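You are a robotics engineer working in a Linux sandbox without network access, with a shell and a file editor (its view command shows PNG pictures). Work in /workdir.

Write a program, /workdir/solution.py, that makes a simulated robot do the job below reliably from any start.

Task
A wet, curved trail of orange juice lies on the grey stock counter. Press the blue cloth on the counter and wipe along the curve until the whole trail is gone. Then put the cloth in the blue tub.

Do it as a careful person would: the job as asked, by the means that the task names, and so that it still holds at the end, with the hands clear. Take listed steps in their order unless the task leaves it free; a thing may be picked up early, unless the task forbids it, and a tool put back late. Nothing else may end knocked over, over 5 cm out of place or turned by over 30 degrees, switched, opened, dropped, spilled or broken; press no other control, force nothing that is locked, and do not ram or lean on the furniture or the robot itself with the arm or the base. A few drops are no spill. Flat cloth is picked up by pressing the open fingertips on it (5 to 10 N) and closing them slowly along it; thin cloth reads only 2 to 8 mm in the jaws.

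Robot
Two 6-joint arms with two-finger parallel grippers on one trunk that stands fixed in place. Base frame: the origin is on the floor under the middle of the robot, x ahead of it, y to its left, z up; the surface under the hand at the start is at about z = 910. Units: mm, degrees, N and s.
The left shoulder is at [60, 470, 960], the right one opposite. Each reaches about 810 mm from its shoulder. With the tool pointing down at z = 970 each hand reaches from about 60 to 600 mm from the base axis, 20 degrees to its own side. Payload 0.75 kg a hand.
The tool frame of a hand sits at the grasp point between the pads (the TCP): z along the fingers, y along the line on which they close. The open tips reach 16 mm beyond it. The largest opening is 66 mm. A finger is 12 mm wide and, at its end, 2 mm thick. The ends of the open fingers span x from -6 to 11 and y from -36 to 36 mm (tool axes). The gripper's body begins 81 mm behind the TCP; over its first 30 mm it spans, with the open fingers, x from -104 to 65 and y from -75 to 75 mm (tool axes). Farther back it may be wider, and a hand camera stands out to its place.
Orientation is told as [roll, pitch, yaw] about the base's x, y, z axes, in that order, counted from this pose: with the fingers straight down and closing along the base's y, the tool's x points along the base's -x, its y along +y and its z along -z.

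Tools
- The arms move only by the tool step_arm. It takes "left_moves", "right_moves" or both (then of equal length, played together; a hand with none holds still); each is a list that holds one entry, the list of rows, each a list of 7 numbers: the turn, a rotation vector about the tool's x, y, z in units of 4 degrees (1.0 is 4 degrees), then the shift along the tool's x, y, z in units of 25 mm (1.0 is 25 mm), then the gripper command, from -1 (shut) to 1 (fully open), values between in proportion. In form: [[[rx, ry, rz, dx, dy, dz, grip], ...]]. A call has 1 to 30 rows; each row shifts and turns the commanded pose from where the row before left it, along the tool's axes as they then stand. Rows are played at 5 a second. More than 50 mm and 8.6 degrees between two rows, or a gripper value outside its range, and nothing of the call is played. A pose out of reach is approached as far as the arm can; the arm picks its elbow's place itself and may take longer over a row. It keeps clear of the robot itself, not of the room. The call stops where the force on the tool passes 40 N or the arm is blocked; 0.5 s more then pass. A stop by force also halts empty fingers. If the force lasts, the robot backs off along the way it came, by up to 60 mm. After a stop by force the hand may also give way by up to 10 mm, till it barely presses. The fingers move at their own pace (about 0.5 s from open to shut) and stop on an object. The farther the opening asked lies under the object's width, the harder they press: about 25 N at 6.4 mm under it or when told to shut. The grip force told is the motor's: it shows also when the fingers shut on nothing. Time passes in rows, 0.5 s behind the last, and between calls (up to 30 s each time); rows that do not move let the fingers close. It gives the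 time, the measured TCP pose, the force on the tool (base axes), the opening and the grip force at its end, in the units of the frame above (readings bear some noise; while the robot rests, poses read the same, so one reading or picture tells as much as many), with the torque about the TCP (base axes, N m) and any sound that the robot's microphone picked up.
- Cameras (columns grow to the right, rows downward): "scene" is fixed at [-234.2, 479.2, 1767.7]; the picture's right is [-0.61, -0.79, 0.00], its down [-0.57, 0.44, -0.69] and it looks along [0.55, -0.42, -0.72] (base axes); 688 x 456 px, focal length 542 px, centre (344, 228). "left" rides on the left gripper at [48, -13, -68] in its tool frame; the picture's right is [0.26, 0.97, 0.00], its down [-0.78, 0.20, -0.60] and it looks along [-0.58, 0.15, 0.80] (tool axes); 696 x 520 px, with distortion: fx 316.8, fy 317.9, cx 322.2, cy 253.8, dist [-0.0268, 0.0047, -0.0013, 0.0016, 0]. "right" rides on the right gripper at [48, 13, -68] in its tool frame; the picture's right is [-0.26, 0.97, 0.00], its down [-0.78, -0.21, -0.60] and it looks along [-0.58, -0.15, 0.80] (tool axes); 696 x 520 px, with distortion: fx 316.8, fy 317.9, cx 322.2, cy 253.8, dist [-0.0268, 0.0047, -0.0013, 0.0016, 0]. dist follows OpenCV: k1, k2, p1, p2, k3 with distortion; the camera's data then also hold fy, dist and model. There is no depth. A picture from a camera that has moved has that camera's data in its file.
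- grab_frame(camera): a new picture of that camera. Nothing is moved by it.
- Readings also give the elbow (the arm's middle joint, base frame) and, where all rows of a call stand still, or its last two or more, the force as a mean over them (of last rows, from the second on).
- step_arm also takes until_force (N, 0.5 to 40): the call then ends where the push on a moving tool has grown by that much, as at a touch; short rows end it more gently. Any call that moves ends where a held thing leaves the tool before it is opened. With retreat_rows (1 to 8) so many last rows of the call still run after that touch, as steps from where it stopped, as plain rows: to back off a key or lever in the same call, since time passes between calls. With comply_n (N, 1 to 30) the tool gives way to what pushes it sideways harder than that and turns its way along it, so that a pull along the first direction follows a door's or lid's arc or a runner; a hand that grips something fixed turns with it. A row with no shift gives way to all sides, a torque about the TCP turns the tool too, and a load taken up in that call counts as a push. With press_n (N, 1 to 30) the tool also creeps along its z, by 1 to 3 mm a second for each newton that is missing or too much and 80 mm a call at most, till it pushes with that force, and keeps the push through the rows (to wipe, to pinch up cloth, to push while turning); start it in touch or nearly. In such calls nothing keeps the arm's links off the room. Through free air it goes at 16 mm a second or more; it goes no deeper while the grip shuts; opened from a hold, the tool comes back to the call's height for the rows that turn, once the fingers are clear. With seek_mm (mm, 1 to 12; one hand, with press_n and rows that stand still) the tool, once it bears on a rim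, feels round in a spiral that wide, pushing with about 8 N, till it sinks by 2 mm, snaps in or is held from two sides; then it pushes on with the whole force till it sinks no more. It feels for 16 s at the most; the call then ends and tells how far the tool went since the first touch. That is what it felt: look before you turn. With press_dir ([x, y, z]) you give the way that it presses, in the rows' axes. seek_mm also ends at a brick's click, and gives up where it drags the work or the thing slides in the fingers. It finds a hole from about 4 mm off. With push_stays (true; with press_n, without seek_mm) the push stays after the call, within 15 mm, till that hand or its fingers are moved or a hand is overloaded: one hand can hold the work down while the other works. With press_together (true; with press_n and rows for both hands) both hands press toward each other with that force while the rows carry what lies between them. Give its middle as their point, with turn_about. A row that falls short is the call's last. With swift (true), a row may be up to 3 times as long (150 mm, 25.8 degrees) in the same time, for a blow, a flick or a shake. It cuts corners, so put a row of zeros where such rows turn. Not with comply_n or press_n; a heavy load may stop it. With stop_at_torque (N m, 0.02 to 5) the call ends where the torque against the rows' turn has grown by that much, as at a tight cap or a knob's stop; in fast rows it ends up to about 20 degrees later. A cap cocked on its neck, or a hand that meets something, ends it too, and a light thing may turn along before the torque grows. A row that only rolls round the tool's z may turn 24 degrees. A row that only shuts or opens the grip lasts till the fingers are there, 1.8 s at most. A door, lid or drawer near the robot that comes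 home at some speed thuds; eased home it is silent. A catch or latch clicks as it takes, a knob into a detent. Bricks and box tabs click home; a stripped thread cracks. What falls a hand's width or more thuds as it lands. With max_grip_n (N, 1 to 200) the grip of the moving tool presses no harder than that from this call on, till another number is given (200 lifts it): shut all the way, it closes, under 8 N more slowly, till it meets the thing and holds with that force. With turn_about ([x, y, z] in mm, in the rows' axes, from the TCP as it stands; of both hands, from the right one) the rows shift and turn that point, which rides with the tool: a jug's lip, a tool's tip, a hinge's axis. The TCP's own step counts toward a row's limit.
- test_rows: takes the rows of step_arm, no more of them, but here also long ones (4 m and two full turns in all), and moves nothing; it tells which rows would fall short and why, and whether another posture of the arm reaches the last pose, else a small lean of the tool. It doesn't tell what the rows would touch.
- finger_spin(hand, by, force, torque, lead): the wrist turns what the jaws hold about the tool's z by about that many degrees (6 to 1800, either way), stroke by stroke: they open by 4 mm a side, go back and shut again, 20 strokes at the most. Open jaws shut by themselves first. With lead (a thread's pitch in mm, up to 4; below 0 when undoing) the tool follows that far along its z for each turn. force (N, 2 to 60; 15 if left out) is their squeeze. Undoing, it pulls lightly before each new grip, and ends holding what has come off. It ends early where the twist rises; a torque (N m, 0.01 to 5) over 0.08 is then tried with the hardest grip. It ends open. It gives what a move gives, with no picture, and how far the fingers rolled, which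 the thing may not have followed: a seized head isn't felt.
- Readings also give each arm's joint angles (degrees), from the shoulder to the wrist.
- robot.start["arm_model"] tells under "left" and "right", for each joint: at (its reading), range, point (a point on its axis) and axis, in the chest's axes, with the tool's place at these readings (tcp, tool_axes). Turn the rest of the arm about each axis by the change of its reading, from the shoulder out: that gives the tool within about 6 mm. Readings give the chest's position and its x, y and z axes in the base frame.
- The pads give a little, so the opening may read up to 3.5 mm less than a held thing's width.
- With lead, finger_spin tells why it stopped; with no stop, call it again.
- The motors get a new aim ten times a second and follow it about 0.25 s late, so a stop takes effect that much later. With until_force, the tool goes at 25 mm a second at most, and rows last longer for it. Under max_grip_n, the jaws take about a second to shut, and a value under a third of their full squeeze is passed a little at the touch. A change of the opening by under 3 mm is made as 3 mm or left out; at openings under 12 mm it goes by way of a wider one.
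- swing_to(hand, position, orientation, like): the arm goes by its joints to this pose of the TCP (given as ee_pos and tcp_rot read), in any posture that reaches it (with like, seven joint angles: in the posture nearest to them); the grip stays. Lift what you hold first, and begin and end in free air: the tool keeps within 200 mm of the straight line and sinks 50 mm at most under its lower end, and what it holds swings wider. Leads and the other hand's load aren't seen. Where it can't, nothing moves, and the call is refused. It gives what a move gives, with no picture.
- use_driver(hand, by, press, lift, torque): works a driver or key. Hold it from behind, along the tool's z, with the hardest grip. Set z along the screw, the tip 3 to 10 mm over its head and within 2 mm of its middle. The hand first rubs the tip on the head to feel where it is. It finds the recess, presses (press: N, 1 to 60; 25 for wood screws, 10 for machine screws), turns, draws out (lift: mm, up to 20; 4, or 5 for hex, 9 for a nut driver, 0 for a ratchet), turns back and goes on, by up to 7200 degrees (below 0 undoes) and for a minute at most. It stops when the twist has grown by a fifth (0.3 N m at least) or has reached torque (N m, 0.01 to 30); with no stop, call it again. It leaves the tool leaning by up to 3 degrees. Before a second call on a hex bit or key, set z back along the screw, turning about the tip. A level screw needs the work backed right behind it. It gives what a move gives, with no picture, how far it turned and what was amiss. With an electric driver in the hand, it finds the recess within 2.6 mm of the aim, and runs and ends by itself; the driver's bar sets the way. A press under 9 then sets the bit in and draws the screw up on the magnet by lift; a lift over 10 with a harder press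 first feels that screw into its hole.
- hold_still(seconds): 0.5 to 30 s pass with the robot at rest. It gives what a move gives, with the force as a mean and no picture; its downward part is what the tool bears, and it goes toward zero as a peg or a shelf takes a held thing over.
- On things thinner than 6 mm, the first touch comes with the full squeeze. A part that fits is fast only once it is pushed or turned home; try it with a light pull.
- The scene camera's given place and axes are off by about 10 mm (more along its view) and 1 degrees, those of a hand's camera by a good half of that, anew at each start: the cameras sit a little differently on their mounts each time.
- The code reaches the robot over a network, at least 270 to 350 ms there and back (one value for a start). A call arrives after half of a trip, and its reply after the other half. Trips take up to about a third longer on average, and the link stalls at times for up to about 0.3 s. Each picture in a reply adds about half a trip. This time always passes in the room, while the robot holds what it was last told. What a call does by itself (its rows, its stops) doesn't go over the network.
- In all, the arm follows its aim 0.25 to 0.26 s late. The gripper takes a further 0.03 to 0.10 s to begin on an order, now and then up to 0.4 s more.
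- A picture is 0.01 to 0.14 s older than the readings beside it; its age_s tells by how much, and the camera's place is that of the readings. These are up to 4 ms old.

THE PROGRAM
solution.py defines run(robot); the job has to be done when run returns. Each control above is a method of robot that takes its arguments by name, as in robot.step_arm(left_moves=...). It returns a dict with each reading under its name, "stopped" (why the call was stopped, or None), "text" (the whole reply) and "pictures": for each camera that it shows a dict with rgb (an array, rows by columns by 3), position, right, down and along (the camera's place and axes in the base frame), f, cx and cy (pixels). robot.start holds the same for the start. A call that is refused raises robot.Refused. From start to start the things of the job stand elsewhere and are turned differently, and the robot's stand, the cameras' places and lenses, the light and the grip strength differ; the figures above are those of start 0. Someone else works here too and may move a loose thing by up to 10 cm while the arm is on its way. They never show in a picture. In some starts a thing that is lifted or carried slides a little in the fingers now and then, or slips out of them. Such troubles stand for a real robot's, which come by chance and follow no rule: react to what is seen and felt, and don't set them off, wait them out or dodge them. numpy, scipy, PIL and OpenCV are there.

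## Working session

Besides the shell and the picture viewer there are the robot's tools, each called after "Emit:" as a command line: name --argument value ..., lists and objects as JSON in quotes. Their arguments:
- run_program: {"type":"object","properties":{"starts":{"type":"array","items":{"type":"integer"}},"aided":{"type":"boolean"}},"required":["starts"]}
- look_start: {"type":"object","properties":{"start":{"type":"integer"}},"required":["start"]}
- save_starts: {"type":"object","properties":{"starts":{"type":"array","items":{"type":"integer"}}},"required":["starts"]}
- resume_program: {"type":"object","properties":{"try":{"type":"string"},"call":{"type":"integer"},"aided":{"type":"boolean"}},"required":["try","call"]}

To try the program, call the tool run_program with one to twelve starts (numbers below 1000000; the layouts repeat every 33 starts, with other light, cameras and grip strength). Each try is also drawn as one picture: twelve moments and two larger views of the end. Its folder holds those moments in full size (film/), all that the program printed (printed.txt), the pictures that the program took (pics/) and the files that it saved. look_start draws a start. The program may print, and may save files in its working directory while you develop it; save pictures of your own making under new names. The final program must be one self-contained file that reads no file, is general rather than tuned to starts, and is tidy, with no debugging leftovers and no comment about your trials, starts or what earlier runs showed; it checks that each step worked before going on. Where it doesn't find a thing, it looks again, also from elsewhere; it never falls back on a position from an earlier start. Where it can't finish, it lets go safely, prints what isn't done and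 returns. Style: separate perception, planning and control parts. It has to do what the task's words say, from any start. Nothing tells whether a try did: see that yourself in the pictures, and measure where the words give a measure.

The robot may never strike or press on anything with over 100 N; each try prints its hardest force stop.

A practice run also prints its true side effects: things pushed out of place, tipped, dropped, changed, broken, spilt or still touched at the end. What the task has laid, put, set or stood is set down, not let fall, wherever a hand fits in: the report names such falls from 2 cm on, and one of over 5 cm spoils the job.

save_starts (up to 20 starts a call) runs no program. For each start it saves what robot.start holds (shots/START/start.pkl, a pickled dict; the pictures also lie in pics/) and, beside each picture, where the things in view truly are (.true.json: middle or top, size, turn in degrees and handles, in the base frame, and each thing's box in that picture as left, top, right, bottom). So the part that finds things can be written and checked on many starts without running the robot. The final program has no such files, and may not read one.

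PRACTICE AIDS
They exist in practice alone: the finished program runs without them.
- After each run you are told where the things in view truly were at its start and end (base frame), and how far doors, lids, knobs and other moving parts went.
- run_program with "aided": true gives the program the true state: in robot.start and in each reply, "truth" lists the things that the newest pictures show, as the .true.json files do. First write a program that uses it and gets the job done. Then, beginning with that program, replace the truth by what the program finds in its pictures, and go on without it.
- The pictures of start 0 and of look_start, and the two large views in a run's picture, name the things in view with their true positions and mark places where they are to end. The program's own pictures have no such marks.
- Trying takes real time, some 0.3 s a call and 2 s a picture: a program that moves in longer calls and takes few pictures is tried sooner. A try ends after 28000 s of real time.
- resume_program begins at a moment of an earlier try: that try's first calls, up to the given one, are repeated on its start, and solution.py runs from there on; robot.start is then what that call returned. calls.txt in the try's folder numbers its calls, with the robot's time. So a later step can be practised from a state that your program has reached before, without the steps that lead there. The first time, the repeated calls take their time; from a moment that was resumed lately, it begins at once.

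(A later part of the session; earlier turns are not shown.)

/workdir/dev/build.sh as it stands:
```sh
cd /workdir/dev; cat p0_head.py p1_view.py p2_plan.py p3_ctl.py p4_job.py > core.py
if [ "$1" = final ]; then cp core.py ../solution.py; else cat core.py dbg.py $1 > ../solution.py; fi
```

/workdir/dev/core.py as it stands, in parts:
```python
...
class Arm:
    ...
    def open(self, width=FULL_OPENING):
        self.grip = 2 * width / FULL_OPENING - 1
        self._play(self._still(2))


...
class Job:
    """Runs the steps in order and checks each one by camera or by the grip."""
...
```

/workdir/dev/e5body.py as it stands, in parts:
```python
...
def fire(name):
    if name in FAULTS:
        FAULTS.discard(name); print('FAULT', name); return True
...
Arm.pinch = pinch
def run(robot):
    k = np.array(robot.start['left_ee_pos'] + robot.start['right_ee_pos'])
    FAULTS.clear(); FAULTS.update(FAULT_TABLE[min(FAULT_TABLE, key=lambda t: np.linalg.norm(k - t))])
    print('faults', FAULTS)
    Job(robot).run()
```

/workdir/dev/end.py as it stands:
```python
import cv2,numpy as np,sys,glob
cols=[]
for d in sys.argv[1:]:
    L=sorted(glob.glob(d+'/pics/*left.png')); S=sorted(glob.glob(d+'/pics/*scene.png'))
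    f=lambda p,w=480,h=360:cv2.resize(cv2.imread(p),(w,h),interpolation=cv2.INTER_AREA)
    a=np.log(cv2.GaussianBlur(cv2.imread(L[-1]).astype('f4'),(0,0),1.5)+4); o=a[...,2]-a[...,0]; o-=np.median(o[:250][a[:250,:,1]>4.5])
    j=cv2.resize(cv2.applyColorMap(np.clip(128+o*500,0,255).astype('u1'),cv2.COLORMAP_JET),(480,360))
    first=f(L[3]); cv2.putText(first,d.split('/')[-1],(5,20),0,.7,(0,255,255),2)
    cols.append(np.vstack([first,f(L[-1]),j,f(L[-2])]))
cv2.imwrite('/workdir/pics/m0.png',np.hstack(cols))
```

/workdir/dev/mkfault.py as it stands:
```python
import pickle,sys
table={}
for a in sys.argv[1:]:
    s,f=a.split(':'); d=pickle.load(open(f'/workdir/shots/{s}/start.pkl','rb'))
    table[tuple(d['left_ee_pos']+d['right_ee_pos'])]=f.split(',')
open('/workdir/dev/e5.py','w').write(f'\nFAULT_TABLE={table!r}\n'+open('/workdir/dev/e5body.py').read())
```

```bash
cd /workdir; python3 dev/end.py runs/012_start3 runs/012_start12 runs/012_start13 runs/012_start15; for s in 3 12; do echo == $s; grep -v look runs/012_start$s/log.txt | cut -c1-130 | sed -n '/FAULT [lc]/,$p'; done
```

```text
== 3
FAULT liftdrop
  t=92 l n=11   tip=[ 388.  128. 1025.] aim=[ 392.  128. 1020.] tilt=2 F=[-14.  14.  -6.] w=66.0
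  t=96 l n=6   tip=[392. 126. 941.] aim=[392. 128. 932.] tilt=1 F=[ 2. -3.  7.] w=66.0
  t=98 l n=8 P tip=[392. 126. 917.] aim=[392. 128. 905.] tilt=1 F=[ 3. -4.  8.] w=66.0
  t=103 l n=12 P tip=[394. 126. 914.] aim=[392. 128. 902.] tilt=1 F=[ 7. -7. 14.] w=4.3
  t=108 l n=15   tip=[ 393.  127. 1121.] aim=[ 392.  128. 1130.] tilt=20 F=[ 9. -8.  4.] w=4.0
Setback: injected slip
  t=114 l n=2   tip=[ 393.  127. 1124.] aim=[ 393.  127. 1124.] tilt=21 F=[ 7. -7.  2.] w=30.1
  t=116 l n=2   tip=[ 393.  127. 1124.] aim=[ 393.  127. 1124.] tilt=21 F=[ 8. -7.  3.] w=66.0
  t=119 l n=11   tip=[ 432.  429. 1153.] aim=[ 433.  427. 1148.] tilt=4 F=[-16.   1. -14.] w=66.0
  t=123 l n=9   tip=[ 290.  158. 1159.] aim=[ 296.  150. 1150.] tilt=10 F=[ -8.  13. -11.] w=66.0
# locate: tub [497. 441.] 78 cloth [422. 122.] 21272 trail 4488.0 unwiped None stowed False
  t=127 l n=10   tip=[ 420.  121. 1030.] aim=[ 424.  120. 1020.] tilt=11 F=[-12.  11.  -5.] w=66.0
  t=130 l n=5   tip=[423. 120. 960.] aim=[424. 120. 949.] tilt=2 F=[-17.  14.  -6.] w=66.0
  t=133 l n=8 P tip=[424. 119. 940.] aim=[424. 120. 928.] tilt=2 F=[ 2. -4.  6.] w=66.0
  t=135 l n=8 P tip=[425. 119. 921.] aim=[424. 120. 909.] tilt=2 F=[ 5. -6. 11.] w=66.0
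  t=138 l n=8 P tip=[426. 119. 920.] aim=[424. 120. 908.] tilt=2 F=[ 6. -7. 12.] w=66.0
  t=141 l n=12 P tip=[431. 121. 920.] aim=[431. 121. 920.] tilt=3 F=[-5.  5.  0.] w=27.0
Setback: left arm: stopped in row 6 (left hand): the held thing left the tool; the commanded pose is now the measured one
  t=143 l n=2   tip=[431. 122. 920.] aim=[431. 121. 920.] tilt=3 F=[ 8. -8.  6.] w=28.8
  t=146 l n=10   tip=[ 431.  122. 1032.] aim=[ 431.  122. 1050.] tilt=12 F=[ 1. -1. -8.] w=28.5
  t=147 l n=2   tip=[ 432.  122. 1035.] aim=[ 431.  122. 1050.] tilt=12 F=[10. -8. -1.] w=66.0
  t=150 l n=11   tip=[ 432.  427. 1142.] aim=[ 433.  427. 1148.] tilt=2 F=[ -5.  -1. -10.] w=66.0
  t=154 l n=9   tip=[ 291.  156. 1155.] aim=[ 296.  150. 1150.] tilt=9 F=[ -8.  14. -14.] w=66.0
# locate: tub [497. 441.] 78 cloth [436. 113.] 25568 trail 4488.0 unwiped None stowed False
  t=158 l n=10   tip=[ 429.  115. 1024.] aim=[ 432.  112. 1020.] tilt=12 F=[-13.  13.  -6.] w=66.0
  t=162 l n=5   tip=[432. 112. 954.] aim=[432. 112. 949.] tilt=0 F=[-18.  16.  -7.] w=66.0
  t=164 l n=8 P tip=[433. 111. 934.] aim=[432. 112. 922.] tilt=1 F=[ 3. -3.  6.] w=66.0
  t=166 l n=8 P tip=[433. 110. 919.] aim=[432. 112. 907.] tilt=1 F=[ 5. -6. 13.] w=65.7
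  t=172 l n=12 P tip=[435. 110. 917.] aim=[432. 112. 905.] tilt=2 F=[-4.  4.  7.] w=13.0
  t=178 l n=25   tip=[ 437.  109. 1287.] aim=[ 432.  112. 1300.] tilt=62 F=[ 8. -7.  6.] w=12.1
  t=182 l n=17   tip=[ 495.  442. 1300.] aim=[ 497.  441. 1300.] tilt=52 F=[-12.  -1. -16.] w=11.8
# check_trail None
  t=192 l n=34   tip=[498. 440. 948.] aim=[497. 441. 942.] tilt=1 F=[2. 0. 6.] w=11.8
  t=193 l n=2   tip=[497. 440. 946.] aim=[497. 441. 942.] tilt=1 F=[ 3. -1.  7.] w=29.8
  t=196 l n=9   tip=[ 495.  440. 1033.] aim=[ 497.  440. 1050.] tilt=2 F=[ -2.   0. -10.] w=30.1
  t=197 l n=2   tip=[ 494.  440. 1035.] aim=[ 497.  440. 1050.] tilt=2 F=[-2.  0. -8.] w=66.0
  t=199 l n=4   tip=[ 435.  428. 1135.] aim=[ 433.  427. 1148.] tilt=2 F=[-0.  1. -9.] w=66.0
  t=203 l n=9   tip=[ 291.  152. 1152.] aim=[ 296.  150. 1150.] tilt=9 F=[ -8.  13. -11.] w=66.0
# check_trail None
# inspect: tub [497. 441.] 78 cloth None trail 4488.0 unwiped None stowed True
Done: the trail is gone and the cloth is in the tub.
== 12
FAULT carrydrop
  t=84 l n=15   tip=[ 472.  394. 1211.] aim=[ 474.  394. 1211.] tilt=28 F=[-14.   1. -16.] w=5.0
Setback: injected slip
  t=91 l n=2   tip=[ 472.  394. 1211.] aim=[ 472.  394. 1211.] tilt=28 F=[-10.   2.  -8.] w=30.1
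  t=92 l n=2   tip=[ 472.  394. 1211.] aim=[ 472.  394. 1211.] tilt=28 F=[-8.  1. -9.] w=65.9
  t=94 l n=6   tip=[ 430.  473. 1157.] aim=[ 428.  474. 1151.] tilt=7 F=[ 2. -1.  7.] w=65.9
  t=98 l n=10   tip=[ 297.  146. 1148.] aim=[ 297.  146. 1151.] tilt=9 F=[ -9.  15. -15.] w=65.9
# locate: tub [506. 490.] 62 cloth [510. 407.] 40176 trail 4848.0 unwiped None stowed False
  t=104 l n=16   tip=[ 479.  353. 1020.] aim=[ 480.  352. 1020.] tilt=0 F=[-18.   5.  -8.] w=65.9
  t=108 l n=5   tip=[484. 353. 953.] aim=[480. 352. 949.] tilt=3 F=[ 3. -2.  7.] w=65.9
  t=110 l n=8 P tip=[485. 353. 929.] aim=[480. 352. 917.] tilt=3 F=[ 4. -2.  8.] w=65.9
  t=113 l n=8 P tip=[485. 353. 917.] aim=[480. 352. 905.] tilt=3 F=[ 4. -2.  9.] w=65.9
  t=117 l n=12 P tip=[487. 352. 912.] aim=[480. 352. 900.] tilt=2 F=[ 1.  0. 11.] w=10.9
# update_tub: tub [505. 507.] 58 cloth None trail 4848.0 unwiped None stowed False
  t=124 l n=25   tip=[ 486.  353. 1292.] aim=[ 480.  352. 1300.] tilt=51 F=[15. -5. 17.] w=9.3
  t=128 l n=17   tip=[ 507.  511. 1299.] aim=[ 505.  507. 1300.] tilt=54 F=[ 1. -1. -1.] w=8.2
# check_trail None
  t=138 l n=34   tip=[508. 509. 950.] aim=[505. 507. 942.] tilt=1 F=[3. 0. 6.] w=8.0
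  t=139 l n=2   tip=[508. 509. 949.] aim=[505. 507. 942.] tilt=1 F=[5. 1. 7.] w=30.1
  t=142 l n=9   tip=[ 510.  509. 1053.] aim=[ 508.  509. 1050.] tilt=0 F=[-22.  -3. -11.] w=30.1
  t=143 l n=2   tip=[ 509.  509. 1053.] aim=[ 508.  509. 1050.] tilt=0 F=[-22.  -3. -12.] w=65.9
  t=145 l n=5   tip=[ 434.  493. 1145.] aim=[ 426.  489. 1151.] tilt=5 F=[9. 0. 1.] w=65.9
  t=149 l n=11   tip=[ 296.  151. 1151.] aim=[ 297.  146. 1151.] tilt=9 F=[-10.  13. -14.] w=65.9
# update_tub: tub [500. 511.] 58 cloth None trail 4848.0 unwiped None stowed True
# check_trail None
# inspect: tub [500. 511.] 58 cloth None trail 4848.0 unwiped None stowed False
  t=154 l n=11   tip=[ 438.  498. 1153.] aim=[ 437.  495. 1148.] tilt=3 F=[-18.  -3. -16.] w=65.9
  t=158 l n=11   tip=[ 295.  150. 1153.] aim=[ 297.  146. 1151.] tilt=9 F=[-10.  14. -16.] w=65.9
# locate: tub [500. 511.] 58 cloth [585. 512.] 37360 trail 4848.0 unwiped None stowed False
  t=164 l n=16   tip=[ 545.  496. 1023.] aim=[ 544.  496. 1020.] tilt=4 F=[-23.  -2. -10.] w=65.9
  t=167 l n=5   tip=[547. 497. 959.] aim=[544. 496. 949.] tilt=3 F=[ 4. -0.  8.] w=65.9
  t=169 l n=8 P tip=[547. 497. 937.] aim=[544. 496. 925.] tilt=3 F=[ 7.  0. 10.] w=65.9
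  t=172 l n=8 P tip=[548. 497. 935.] aim=[544. 496. 923.] tilt=3 F=[ 4. -0. 12.] w=65.8
  t=176 l n=12 P tip=[549. 499. 931.] aim=[544. 496. 919.] tilt=4 F=[ 5.  2. 11.] w=14.6
# update_tub: tub [501. 504.] 57 cloth None trail 4848.0 unwiped None stowed False
  t=182 l n=23   tip=[ 553.  499. 1283.] aim=[ 544.  496. 1300.] tilt=55 F=[ 0. -1. -9.] w=12.5
  t=184 l n=8   tip=[ 508.  506. 1293.] aim=[ 501.  504. 1300.] tilt=51 F=[14. -0. 13.] w=12.2
# check_trail None
  t=194 l n=34   tip=[503. 505. 950.] aim=[501. 504. 942.] tilt=1 F=[5. 1. 7.] w=11.8
  t=195 l n=2   tip=[503. 505. 949.] aim=[501. 504. 942.] tilt=1 F=[-1.  0.  4.] w=29.8
  t=198 l n=9   tip=[ 503.  506. 1051.] aim=[ 503.  505. 1050.] tilt=0 F=[-20.  -2. -11.] w=29.8
  t=199 l n=2   tip=[ 503.  506. 1051.] aim=[ 503.  505. 1050.] tilt=0 F=[-7. -1. -2.] w=65.8
  t=201 l n=4   tip=[ 443.  492. 1137.] aim=[ 438.  488. 1148.] tilt=2 F=[ -1.  -0. -10.] w=65.8
  t=205 l n=11   tip=[ 296.  151. 1152.] aim=[ 297.  146. 1151.] tilt=9 F=[ -9.  14. -14.] w=65.8
# check_trail None
# inspect: tub [501. 504.] 57 cloth None trail 4848.0 unwiped None stowed True
Done: the trail is gone and the cloth is in the tub.
```

View /workdir/pics/m0.png

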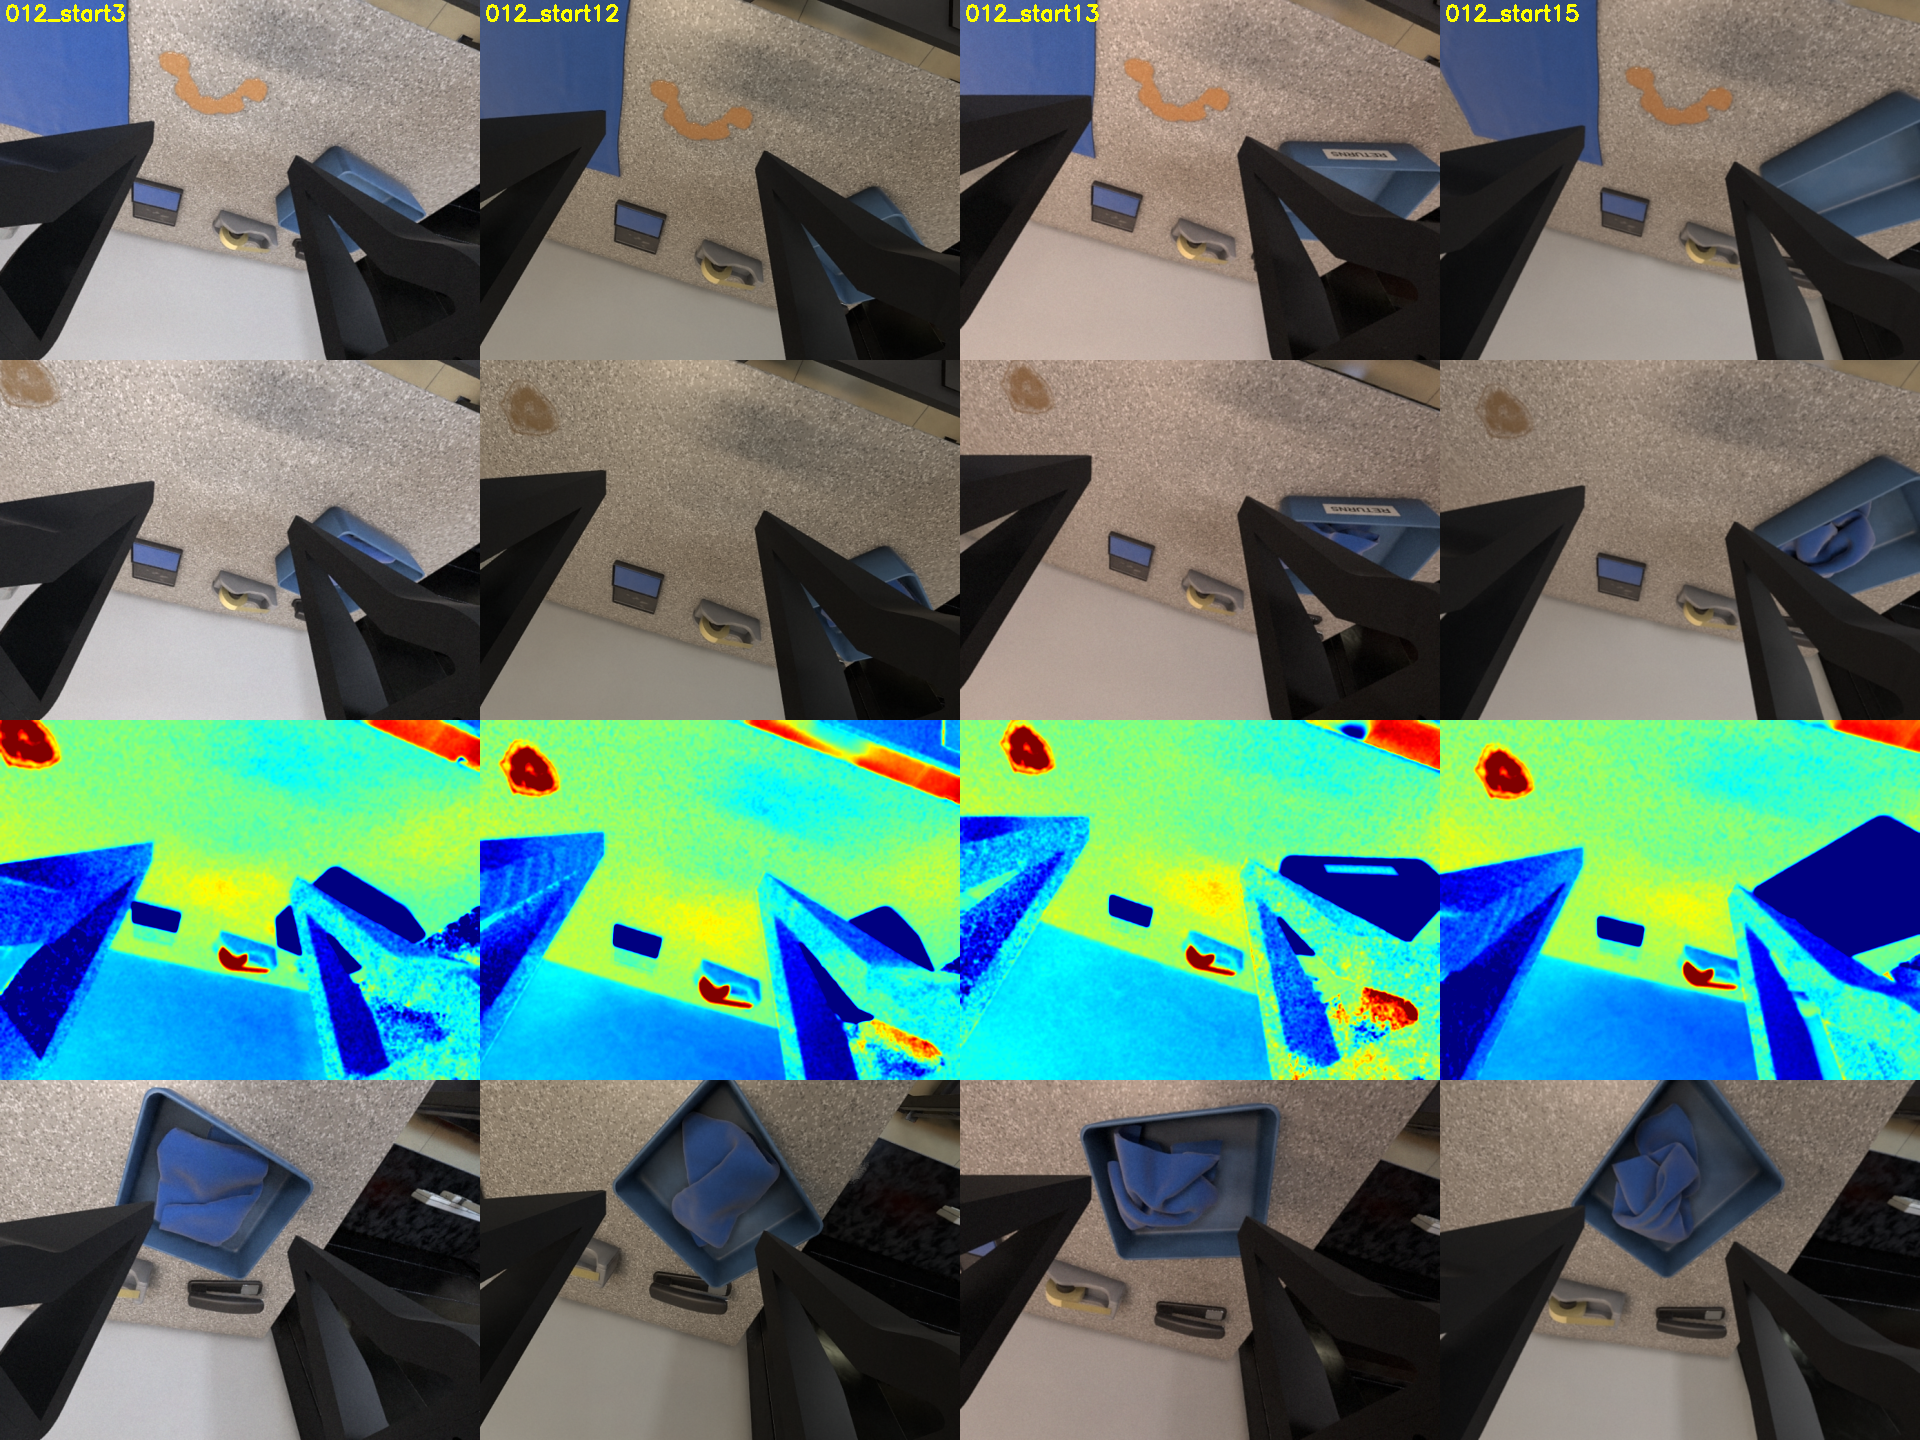

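```bash
cd /workdir; for s in 13 15 19; do echo == $s; grep -v '^  t=' runs/012_start$s/log.txt | cut -c1-150 | grep -v '^  look [0-9]*$'; done; grep '^  t=' runs/012_start13/log.txt | sed -n '20,45p' | cut -c1-120
```

```text
== 13
faults {'halfwipe'}
  look 3 [0. 0. 0. 0. 0. 0.] LOOSE [0. 0. 0. 0. 0. 0.] LOOSE
  look 5 [-2.  0.  3.  0.  1.  3.]
  look 7 [0. 4. 3. 1. 1. 3.]
# survey: tub [416. 435.] 110 cloth [ 394. -132.] 82540 trail 4840.0 unwiped (15, array([340.,  61.])) stowed False
  look 9 [ 3. -3.  3.  1.  2.  2.]
FAULT halfwipe
  look 12 [-1. -2.  2.  0.  1.  2.]
  look 14 [1. 3. 1. 1. 1. 3.]
# locate: tub [416. 435.] 110 cloth [375. -73.] 76396 trail 4840.0 unwiped None stowed False
  look 16 [ 3. -4.  1.  0.  2.  2.]
  look 19 [-1. -3.  2. -1.  1.  2.]
# check_trail [356. 197. 337. 206.]
Setback: some juice is left
  look 21 [-0. -2.  2.  0.  1.  3.]
  look 23 [1. 3. 1. 1. 1. 3.]
# locate: tub [416. 435.] 110 cloth [327.  46.] 20544 trail 4840.0 unwiped (3, array([356., 197.])) stowed False
  look 25 [ 4. -5.  2.  1.  1.  2.]
  look 28 [-0. -2.  2.  0.  1.  2.]
  look 30 [1. 3. 1. 1. 1. 3.]
# locate: tub [416. 435.] 110 cloth [354. 157.] 25468 trail 4840.0 unwiped None stowed False
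  look 32 [ 4. -4.  2.  1.  1.  2.]
  look 35 [1. 3. 2. 1. 1. 3.] LOOSE
# check_trail None
  look 37 [-1. -2.  2.  0.  1.  2.]
  look 39 [1. 3. 1. 1. 1. 3.]
# update_tub: tub [419. 430.] 110 cloth None trail 4840.0 unwiped None stowed True
# check_trail None
# inspect: tub [419. 430.] 110 cloth None trail 4840.0 unwiped None stowed True
Done: the trail is gone and the cloth is in the tub.
== 15
faults {'wipeslip', 'overhang'}
  look 3 [0. 0. 0. 0. 0. 0.] LOOSE [0. 0. 0. 0. 0. 0.] LOOSE
  look 5 [ 2. -3. -1. -3. -2. -4.]
  look 7 [-1. -3.  1. -3. -0. -4.]
# survey: tub [413. 426.] 148 cloth [ 412. -122.] 83888 trail 4932.0 unwiped (15, array([353., 212.])) stowed False
  look 9 [ 3.  2.  2. -3. -1. -2.]
FAULT wipeslip
Setback: injected slip
  look 12 [ 1. -1. -1. -3. -2. -4.]
  look 14 [-1. -1.  1. -3. -0. -4.]
# locate: tub [413. 426.] 148 cloth [393. -30.] 77240 trail 4932.0 unwiped (15, array([353., 212.])) stowed False
  look 16 [ 1.  2.  1. -3.  0. -3.]
  look 19 [ 1. -1. -1. -3. -2. -4.]
  look 21 [-1. -1.  1. -3.  0. -4.]
# locate: tub [413. 426.] 148 cloth [372. 134.] 68260 trail 4932.0 unwiped None stowed False
  look 23 [ 0.  1.  1. -4.  0. -3.]
FAULT overhang
Setback: injected overhang
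  look 26 [ 1. -1. -1. -3. -2. -4.]
  look 28 [-1. -1.  1. -3.  0. -4.]
# check_trail None
# inspect: tub [413. 426.] 148 cloth None trail 4932.0 unwiped None stowed False
  look 30 [ 1. -1. -1. -3. -2. -4.]
  look 32 [-1. -1.  1. -3.  0. -4.]
# locate: tub [413. 426.] 148 cloth [425. 387.] 27796 trail 4932.0 unwiped None stowed False
  look 34 [ 6.  4. -2. -4. -1. -3.]
# update_tub: tub [423. 422.] 148 cloth None trail 4932.0 unwiped None stowed False
  look 37 [-1. -1.  1. -3. -0. -4.] LOOSE
# update_tub: tub [418. 426.] 148 cloth None trail 4932.0 unwiped None stowed False
# check_trail None
  look 39 [ 1. -1. -1. -3. -2. -4.]
  look 41 [-1. -1.  1. -3.  0. -4.]
# check_trail None
# inspect: tub [418. 426.] 148 cloth None trail 4932.0 unwiped None stowed True
Done: the trail is gone and the cloth is in the tub.
== 19
faults {'clothmoved', 'tubmoved'}
  look 3 [0. 0. 0. 0. 0. 0.] LOOSE [0. 0. 0. 0. 0. 0.] LOOSE
  look 5 [ 1. -5. -2. -0. -0. -1.]
  look 7 [-4. -2. -0. -1.  1. -1.]
# survey: tub [343. 484.] 9 cloth [ 400. -126.] 83236 trail 4920.0 unwiped (15, array([352., 211.])) stowed False
FAULT clothmoved
  look 9 [-5.  1.  1. -1.  0. -0.]
Setback: the cloth or the tub has been moved
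  look 11 [ 1. -2. -1. -0. -0. -1.]
  look 13 [-3. -0.  1. -1.  1. -1.]
# locate: tub [343. 484.] 9 cloth [ 399. -126.] 83392 trail 4920.0 unwiped (15, array([352., 211.])) stowed False
  look 15 [-4.  1.  1. -1.  0. -0.]
  look 18 [ 1. -2. -2. -0. -0. -1.]
  look 20 [-3. -0.  1. -1.  1. -1.]
# locate: tub [343. 484.] 9 cloth [384. 122.] 73044 trail 4920.0 unwiped None stowed False
  look 22 [-4.  1.  1. -1.  0. -1.]
FAULT tubmoved
  look 25 [-0. -0. -2. -0. -0. -1.]
# update_tub: tub [343. 486.] 9 cloth None trail 4920.0 unwiped None stowed False
  look 27 [ 2. -3. -2. -0. -0. -1.]
# check_trail None
  look 29 [ 2. -2. -2. -0. -0. -1.]
  look 31 [-3. -0.  1. -1.  1. -1.]
# check_trail None
# inspect: tub [343. 486.] 9 cloth None trail 4920.0 unwiped None stowed True
Done: the trail is gone and the cloth is in the tub.
  t=78 l n=25   tip=[ 415.  443. 1198.] aim=[ 416.  435. 1207.] tilt=18 F=[-12.  -0. -16.] w=4.2
  t=81 l n=4   tip=[ 421.  453. 1204.] aim=[ 415.  443. 1220.] tilt=21 F=[12.  1. 10.] w=4.2
  t=86 l n=19   tip=[ 333.   68. 1229.] aim=[ 340.   54. 1220.] tilt=47 F=[ -7.  14. -13.] w=4.2
  t=91 l n=25   tip=[346.  49. 960.] aim=[340.  54. 942.] tilt=4 F=[ 4. -5.  8.] w=4.2
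  t=93 l n=2   tip=[346.  49. 958.] aim=[340.  54. 942.] tilt=4 F=[-4.  4.  2.] w=30.2
  t=96 l n=9   tip=[ 348.   46. 1047.] aim=[ 346.   49. 1050.] tilt=18 F=[ 13. -18.   7.] w=30.2
  t=97 l n=2   tip=[ 348.   46. 1048.] aim=[ 346.   49. 1050.] tilt=18 F=[ 14. -21.   9.] w=66.0
  t=100 l n=13   tip=[ 371.  425. 1126.] aim=[ 367.  421. 1146.] tilt=4 F=[ -2.  -0. -12.] w=66.0
  t=104 l n=9   tip=[ 284.  155. 1154.] aim=[ 289.  144. 1151.] tilt=12 F=[ -8.  13. -12.] w=66.0
  t=109 l n=13   tip=[ 314.  105. 1031.] aim=[ 312.  104. 1020.] tilt=4 F=[-4.  6.  0.] w=66.0
  t=112 l n=5   tip=[317.  98. 963.] aim=[312. 104. 949.] tilt=4 F=[ 3. -3.  7.] w=66.0
  t=114 l n=3   tip=[313. 102. 947.] aim=[312. 104. 949.] tilt=4 F=[ 5. -8.  6.] w=66.0
  t=116 l n=8 P tip=[313. 101. 926.] aim=[312. 104. 914.] tilt=4 F=[ 2. -2.  7.] w=66.0
  t=118 l n=8 P tip=[314. 100. 918.] aim=[312. 104. 906.] tilt=5 F=[ 3. -2. 13.] w=66.0
  t=123 l n=12 P tip=[313.  98. 917.] aim=[312. 104. 905.] tilt=5 F=[ 2. -2. 12.] w=14.6
  t=134 l n=45 P tip=[349. 222. 917.] aim=[345. 235. 905.] tilt=6 F=[  8. -13.  15.] w=14.2
  t=136 l n=2   tip=[349. 221. 917.] aim=[345. 235. 905.] tilt=6 F=[-3.  2.  0.] w=30.0
  t=139 l n=11   tip=[ 341.  229. 1041.] aim=[ 349.  221. 1050.] tilt=5 F=[ -2.  -0. -10.] w=30.2
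  t=141 l n=2   tip=[ 341.  229. 1042.] aim=[ 349.  221. 1050.] tilt=5 F=[ -1.   0. -10.] w=66.0
  t=143 l n=9   tip=[ 365.  436. 1126.] aim=[ 367.  421. 1146.] tilt=6 F=[ -6.   0. -12.] w=66.0
  t=147 l n=9   tip=[ 269.  168. 1157.] aim=[ 289.  144. 1151.] tilt=15 F=[ -8.  11. -12.] w=66.0
  t=152 l n=11   tip=[ 342.  166. 1036.] aim=[ 352.  160. 1020.] tilt=7 F=[ 2. -3.  7.] w=66.0
  t=155 l n=5   tip=[349. 159. 965.] aim=[352. 160. 949.] tilt=7 F=[ 3. -2.  8.] w=66.0
  t=156 l n=3   tip=[351. 158. 953.] aim=[352. 160. 949.] tilt=7 F=[ 2. -3.  8.] w=66.0
  t=159 l n=8 P tip=[351. 158. 930.] aim=[352. 160. 918.] tilt=7 F=[ 2. -4.  9.] w=66.0
  t=161 l n=8 P tip=[352. 157. 926.] aim=[352. 160. 914.] tilt=7 F=[ 2. -2. 13.] w=66.0
```

View /workdir/runs/012_start12/film.png

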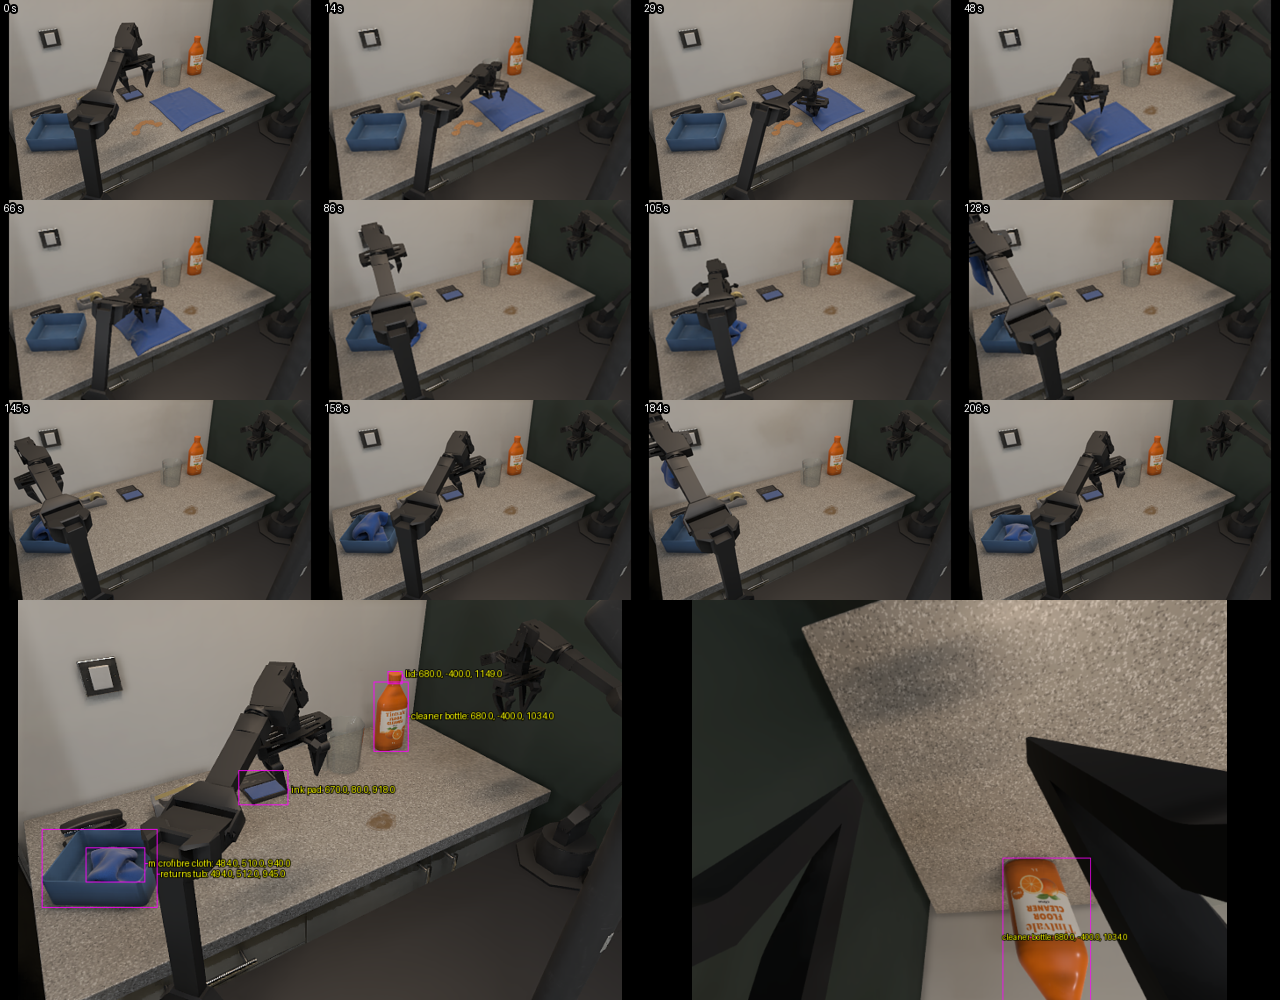

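```bash
cd /workdir/dev; python3 - <<'E'
s=open('e5body.py').read()
s=s.replace("def run(robot):","""_search = Job.search
def search(self, find, views):
    if find is find_cloth and fire('sweep'):
        n = [0]
        def late(v):
            n[0] += 1
            return find(v) if n[0] > 5 else None
        return _search(self, late, views)
    return _search(self, find, views)
Job.search = search
def run(robot):""")
open('e5body.py','w').write(s)
E
python3 mkfault.py 6:halfwipe,blind 18:halfwipe 7:sweep,tubmoved2 5:halfwipe; sh build.sh e5.py
```

```text
(no output)
```

Emit:
run_program --starts '[6,18,7,5]'

```text
start 6: the program ran to its end; ended at 309 s after 156 calls; force stops 0; side effects: none; picture: runs/013_start6/film.png
truly, at the start (base frame, mm): microfibre cloth middle [401.0, -121.0, 913.0], its own corners [[248.0, 20.0, 913.0], [260.0, -264.0, 913.0], [546.0, -257.0, 913.0], [534.0, 27.0, 915.0]], 100% lying open; returns tub middle [429.0, 370.0, 945.0], turned -121.0 degrees; measuring jug middle [640.0, -180.0, 982.0], turned 110.0 degrees; ink pad middle [670.0, 80.0, 918.0], turned -90.0 degrees
truly, at the end (base frame, mm): microfibre cloth middle [426.0, 365.0, 935.0], its own corners [[341.0, 371.0, 923.0], [326.0, 335.0, 917.0], [432.0, 309.0, 917.0], [357.0, 345.0, 927.0]], 24% lying open; returns tub middle [429.0, 370.0, 945.0], turned -121.0 degrees; lid middle [680.0, -400.0, 1149.0], turned -100.0 degrees; cleaner bottle middle [680.0, -400.0, 1034.0], turned -100.0 degrees
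truly, parts that move: stapler arm turns from 0 (shut) to 9 (open) degrees: -0 at the start, -0 to -0 on the way, -0 at the end; left stock counter cupboard door turns from 0 (shut) to 94 (open) degrees: 0 at the start, 0 to 0 on the way, 0 at the end
faults {'halfwipe', 'blind'}
FAULT halfwipe
FAULT blind
Setback: left arm: stopped in row 6 (left hand): the held thing left the tool; the commanded pose is now the measured one
Setback: left arm: stopped in row 5 (left hand): the held thing left the tool; the commanded pose is now the measured one
Done: the trail is gone and the cloth is in the tub.

start 18: the program ran to its end; ended at 372 s after 161 calls; force stops 0; side effects: none; picture: runs/013_start18/film.png
truly, at the start (base frame, mm): microfibre cloth middle [451.0, -271.0, 913.0], its own corners [[298.0, -130.0, 913.0], [309.0, -414.0, 913.0], [596.0, -407.0, 913.0], [584.0, -123.0, 915.0]], 100% lying open; returns tub middle [525.0, 396.0, 945.0], turned -138.0 degrees
truly, at the end (base frame, mm): microfibre cloth middle [515.0, 391.0, 933.0], its own corners [[469.0, 370.0, 916.0], [472.0, 315.0, 917.0], [514.0, 349.0, 916.0], [485.0, 341.0, 919.0]], 27% lying open; returns tub middle [525.0, 395.0, 945.0], turned -138.0 degrees; lid middle [730.0, -550.0, 1149.0], turned -100.0 degrees
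truly, parts that move: stapler arm turns from 0 (shut) to 9 (open) degrees: -0 at the start, -0 to -0 on the way, -0 at the end; top stock counter drawer slides from 0 (shut) to 475 (open) mm: 0 at the start, 0 to 0 on the way, 0 at the end; left stock counter cupboard door turns from 0 (shut) to 94 (open) degrees: 0 at the start, 0 to 0 on the way, 0 at the end; second stock counter drawer slides from 0 (shut) to 475 (open) mm: 0 at the start, 0 to 0 on the way, 0 at the end; light switch rocker turns from -7 (shut) to 7 (open) degrees: 7 at the start, 7 to 7 on the way, 7 at the end
faults {'halfwipe'}
FAULT halfwipe
Setback: left arm: stopped in row 7 (left hand): the held thing left the tool; the commanded pose is now the measured one
Done: the trail is gone and the cloth is in the tub.

start 7: the program ran to its end; ended at 134 s after 70 calls; force stops 0; side effects: none; picture: runs/013_start7/film.png
truly, at the start (base frame, mm): microfibre cloth middle [451.0, -121.0, 913.0], its own corners [[298.0, 20.0, 913.0], [310.0, -264.0, 913.0], [596.0, -257.0, 913.0], [584.0, 27.0, 915.0]], 100% lying open; returns tub middle [476.0, 526.0, 945.0], turned 141.0 degrees; lid middle [730.0, -400.0, 1149.0], turned -100.0 degrees
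truly, at the end (base frame, mm): microfibre cloth middle [464.0, 524.0, 941.0], its own corners [[374.0, 509.0, 919.0], [462.0, 476.0, 920.0], [519.0, 503.0, 917.0], [440.0, 546.0, 916.0]], 23% lying open; returns tub middle [476.0, 526.0, 945.0], turned 141.0 degrees; lid middle [730.0, -400.0, 1149.0], turned -100.0 degrees
truly, parts that move: stapler arm turns from 0 (shut) to 9 (open) degrees: -0 at the start, -0 to -0 on the way, -0 at the end; top stock counter drawer slides from 0 (shut) to 475 (open) mm: 0 at the start, 0 to 0 on the way, 0 at the end; left stock counter cupboard door turns from 0 (shut) to 94 (open) degrees: 0 at the start, 0 to 0 on the way, 0 at the end; light switch rocker turns from -7 (shut) to 7 (open) degrees: 7 at the start, 7 to 7 on the way, 7 at the end
faults {'tubmoved2', 'sweep'}
FAULT sweep
FAULT tubmoved2
Done: the trail is gone and the cloth is in the tub.

start 5: the program ran to its end; ended at 303 s after 141 calls; force stops 0; side effects: none; picture: runs/013_start5/film.png
truly, at the start (base frame, mm): microfibre cloth middle [401.0, -121.0, 913.0], its own corners [[248.0, 20.0, 913.0], [260.0, -264.0, 913.0], [546.0, -257.0, 913.0], [534.0, 27.0, 915.0]], 100% lying open; returns tub middle [410.0, 321.0, 945.0], turned -77.0 degrees; measuring jug middle [640.0, -180.0, 982.0], turned 110.0 degrees
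truly, at the end (base frame, mm): microfibre cloth middle [402.0, 330.0, 934.0], its own corners [[363.0, 275.0, 917.0], [371.0, 282.0, 920.0], [427.0, 279.0, 917.0], [359.0, 354.0, 925.0]], 26% lying open; returns tub middle [410.0, 321.0, 945.0], turned -77.0 degrees; lid middle [680.0, -400.0, 1149.0], turned -100.0 degrees; cleaner bottle middle [680.0, -400.0, 1034.0], turned -100.0 degrees
truly, parts that move: top stock counter drawer slides from 0 (shut) to 475 (open) mm: 0 at the start, 0 to 0 on the way, 0 at the end; stapler arm turns from 0 (shut) to 9 (open) degrees: -0 at the start, -0 to -0 on the way, -0 at the end; left stock counter cupboard door turns from 0 (shut) to 94 (open) degrees: 0 at the start, 0 to 0 on the way, 0 at the end; light switch rocker turns from -7 (shut) to 7 (open) degrees: 7 at the start, 7 to 7 on the way, 7 at the end
faults {'halfwipe'}
FAULT halfwipe
Setback: some juice is left
Setback: some juice is left
Done: the trail is gone and the cloth is in the tub.
```

```bash
cd /workdir; python3 dev/end.py runs/013_start6 runs/013_start18 runs/013_start7 runs/013_start5; for s in 6 18 5; do echo == $s; grep -v '^  look' runs/013_start$s/log.txt | grep -E '^[^ ]|n=12 P|n=[0-9][0-9] P' | cut -c1-125; done
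```

```text
== 6
faults {'halfwipe', 'blind'}
# survey: tub [432. 365.] 59 cloth [ 398. -130.] 83812 trail 4872.0 unwiped (15, array([349., 206.])) stowed False
  t=35 l n=12 P tip=[355. -36. 915.] aim=[352. -32. 903.] tilt=18 F=[ 2. -3. 12.] w=5.4
FAULT halfwipe
# locate: tub [432. 365.] 59 cloth [379. -64.] 79476 trail 4872.0 unwiped None stowed False
  t=70 l n=12 P tip=[378. -69. 918.] aim=[376. -64. 906.] tilt=30 F=[ 4. -7. 13.] w=4.2
FAULT blind
# check_trail None
# check_trail [349. 209. 339.  75.]
# inspect: tub [432. 365.] 59 cloth None trail 4872.0 unwiped (15, array([349., 209.])) stowed True
# locate: tub [432. 365.] 59 cloth [430. 362.] 24892 trail 4872.0 unwiped (15, array([349., 209.])) stowed True
  t=127 l n=12 P tip=[438. 359. 924.] aim=[432. 360. 912.] tilt=1 F=[ 2.  2. 11.] w=17.6
# locate: tub [432. 365.] 59 cloth [353.  54.] 21816 trail 4872.0 unwiped (15, array([349., 209.])) stowed False
  t=177 l n=12 P tip=[342.  70. 922.] aim=[342.  70. 922.] tilt=2 F=[ 2. -5.  5.] w=26.9
Setback: left arm: stopped in row 6 (left hand): the held thing left the tool; the commanded pose is now the measured one
# locate: tub [432. 365.] 59 cloth [339.  57.] 24144 trail 4872.0 unwiped (15, array([349., 209.])) stowed False
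  t=206 l n=12 P tip=[339.  70. 916.] aim=[339.  70. 916.] tilt=2 F=[ 5. -6.  7.] w=33.3
Setback: left arm: stopped in row 5 (left hand): the held thing left the tool; the commanded pose is now the measured one
# locate: tub [432. 365.] 59 cloth [331.  60.] 26320 trail 4872.0 unwiped (15, array([349., 209.])) stowed False
  t=236 l n=12 P tip=[338.  71. 914.] aim=[336.  72. 902.] tilt=2 F=[ 3. -3. 12.] w=13.1
  t=248 l n=47 P tip=[332. 226. 914.] aim=[331. 232. 902.] tilt=2 F=[ 12. -12.  15.] w=12.8
# locate: tub [432. 365.] 59 cloth [324. 224.] 28728 trail 4872.0 unwiped None stowed False
  t=278 l n=12 P tip=[321. 224. 919.] aim=[320. 224. 907.] tilt=2 F=[ 0.  0. 14.] w=16.0
# check_trail None
# check_trail None
# inspect: tub [432. 365.] 59 cloth None trail 4872.0 unwiped None stowed True
Done: the trail is gone and the cloth is in the tub.
== 18
faults {'halfwipe'}
# survey: tub [528. 397.] 42 cloth [ 448. -267.] 81744 trail 4652.0 unwiped (15, array([397.,  63.])) stowed False
  t=36 r n=12 P tip=[ 404. -176.  912.] aim=[ 400. -176.  900.] tilt=1 F=[ 5.  3. 12.] w=6.0
FAULT halfwipe
# locate: tub [528. 397.] 42 cloth [ 435. -187.] 72964 trail 4652.0 unwiped None stowed False
  t=82 r n=12 P tip=[452. -97. 913.] aim=[448. -96. 901.] tilt=8 F=[ 4.  2. 12.] w=6.9
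  t=92 r n=39 P tip=[480.  38. 919.] aim=[472.  40. 907.] tilt=34 F=[-13. -18.   9.] w=6.3
# locate: tub [528. 397.] 42 cloth [470. -50.] 64284 trail 4652.0 unwiped None stowed False
  t=135 l n=12 P tip=[477. -49. 920.] aim=[472. -48. 908.] tilt=33 F=[ 4. -3. 11.] w=6.9
# check_trail None
# check_trail [396.  67. 396.  67.]
# inspect: tub [528. 397.] 42 cloth None trail 4652.0 unwiped (1, array([396.,  67.])) stowed True
# locate: tub [528. 397.] 42 cloth [542. 395.] 27032 trail 4652.0 unwiped (1, array([396.,  67.])) stowed True
  t=196 l n=12 P tip=[547. 396. 922.] aim=[544. 392. 910.] tilt=7 F=[ 2.  0. 12.] w=11.1
# locate: tub [528. 397.] 42 cloth [400. -56.] 18648 trail 4652.0 unwiped (1, array([396.,  67.])) stowed False
  t=257 l n=12 P tip=[384. -18. 923.] aim=[384. -16. 911.] tilt=19 F=[-0. -1. 13.] w=16.5
  t=267 l n=37 P tip=[395.  87. 920.] aim=[400.  96. 908.] tilt=2 F=[  7. -14.  18.] w=15.9
# locate: tub [528. 397.] 42 cloth [414.  72.] 23644 trail 4652.0 unwiped None stowed False
  t=298 l n=12 P tip=[417.  76. 915.] aim=[417.  76. 915.] tilt=5 F=[ 2. -2.  4.] w=18.0
Setback: left arm: stopped in row 7 (left hand): the held thing left the tool; the commanded pose is now the measured one
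# locate: tub [528. 397.] 42 cloth [414.  73.] 22644 trail 4652.0 unwiped None stowed False
  t=338 l n=12 P tip=[420.  78. 920.] aim=[416.  80. 908.] tilt=6 F=[ 2. -1. 11.] w=15.3
# check_trail None
# check_trail None
# inspect: tub [528. 397.] 42 cloth None trail 4652.0 unwiped None stowed True
Done: the trail is gone and the cloth is in the tub.
== 5
faults {'halfwipe'}
# survey: tub [411. 321.] 103 cloth [ 401. -118.] 81300 trail 4964.0 unwiped (16, array([351.,  70.])) stowed False
  t=32 l n=12 P tip=[356. -45. 911.] aim=[352. -40. 899.] tilt=20 F=[ 1. -1. 13.] w=6.2
FAULT halfwipe
# locate: tub [411. 321.] 103 cloth [384. -58.] 76132 trail 4964.0 unwiped None stowed False
  t=68 l n=12 P tip=[389. -63. 912.] aim=[384. -56. 900.] tilt=28 F=[  8. -13.  14.] w=7.0
# check_trail [352.  83. 340. 190.]
Setback: some juice is left
# locate: tub [411. 321.] 103 cloth [341.  73.] 18176 trail 4964.0 unwiped (13, array([352.,  83.])) stowed False
  t=124 l n=12 P tip=[341.  69. 924.] aim=[336.  72. 912.] tilt=2 F=[-0.  4. 10.] w=17.2
  t=135 l n=41 P tip=[298. 190. 924.] aim=[294. 200. 912.] tilt=6 F=[ 10. -14.  17.] w=16.4
# locate: tub [411. 321.] 103 cloth [283. 186.] 27088 trail 4964.0 unwiped None stowed False
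  t=171 l n=12 P tip=[283. 180. 917.] aim=[280. 184. 905.] tilt=2 F=[ 2. -1. 12.] w=15.1
# check_trail [403. 155. 354. 175.]
Setback: some juice is left
# locate: tub [411. 321.] 103 cloth [357.  66.] 22680 trail 4964.0 unwiped (6, array([403., 155.])) stowed False
  t=226 l n=12 P tip=[350.  84. 916.] aim=[352.  88. 904.] tilt=2 F=[ 1. -4. 13.] w=17.7
  t=237 l n=46 P tip=[322. 163. 917.] aim=[317. 165. 905.] tilt=0 F=[ 14. -13.  15.] w=16.9
# locate: tub [411. 321.] 103 cloth [318. 147.] 25144 trail 4964.0 unwiped None stowed False
  t=271 l n=12 P tip=[320. 143. 917.] aim=[320. 144. 905.] tilt=2 F=[ 4. -4. 13.] w=17.4
# check_trail None
# check_trail None
# inspect: tub [411. 321.] 103 cloth None trail 4964.0 unwiped None stowed True
Done: the trail is gone and the cloth is in the tub.
```

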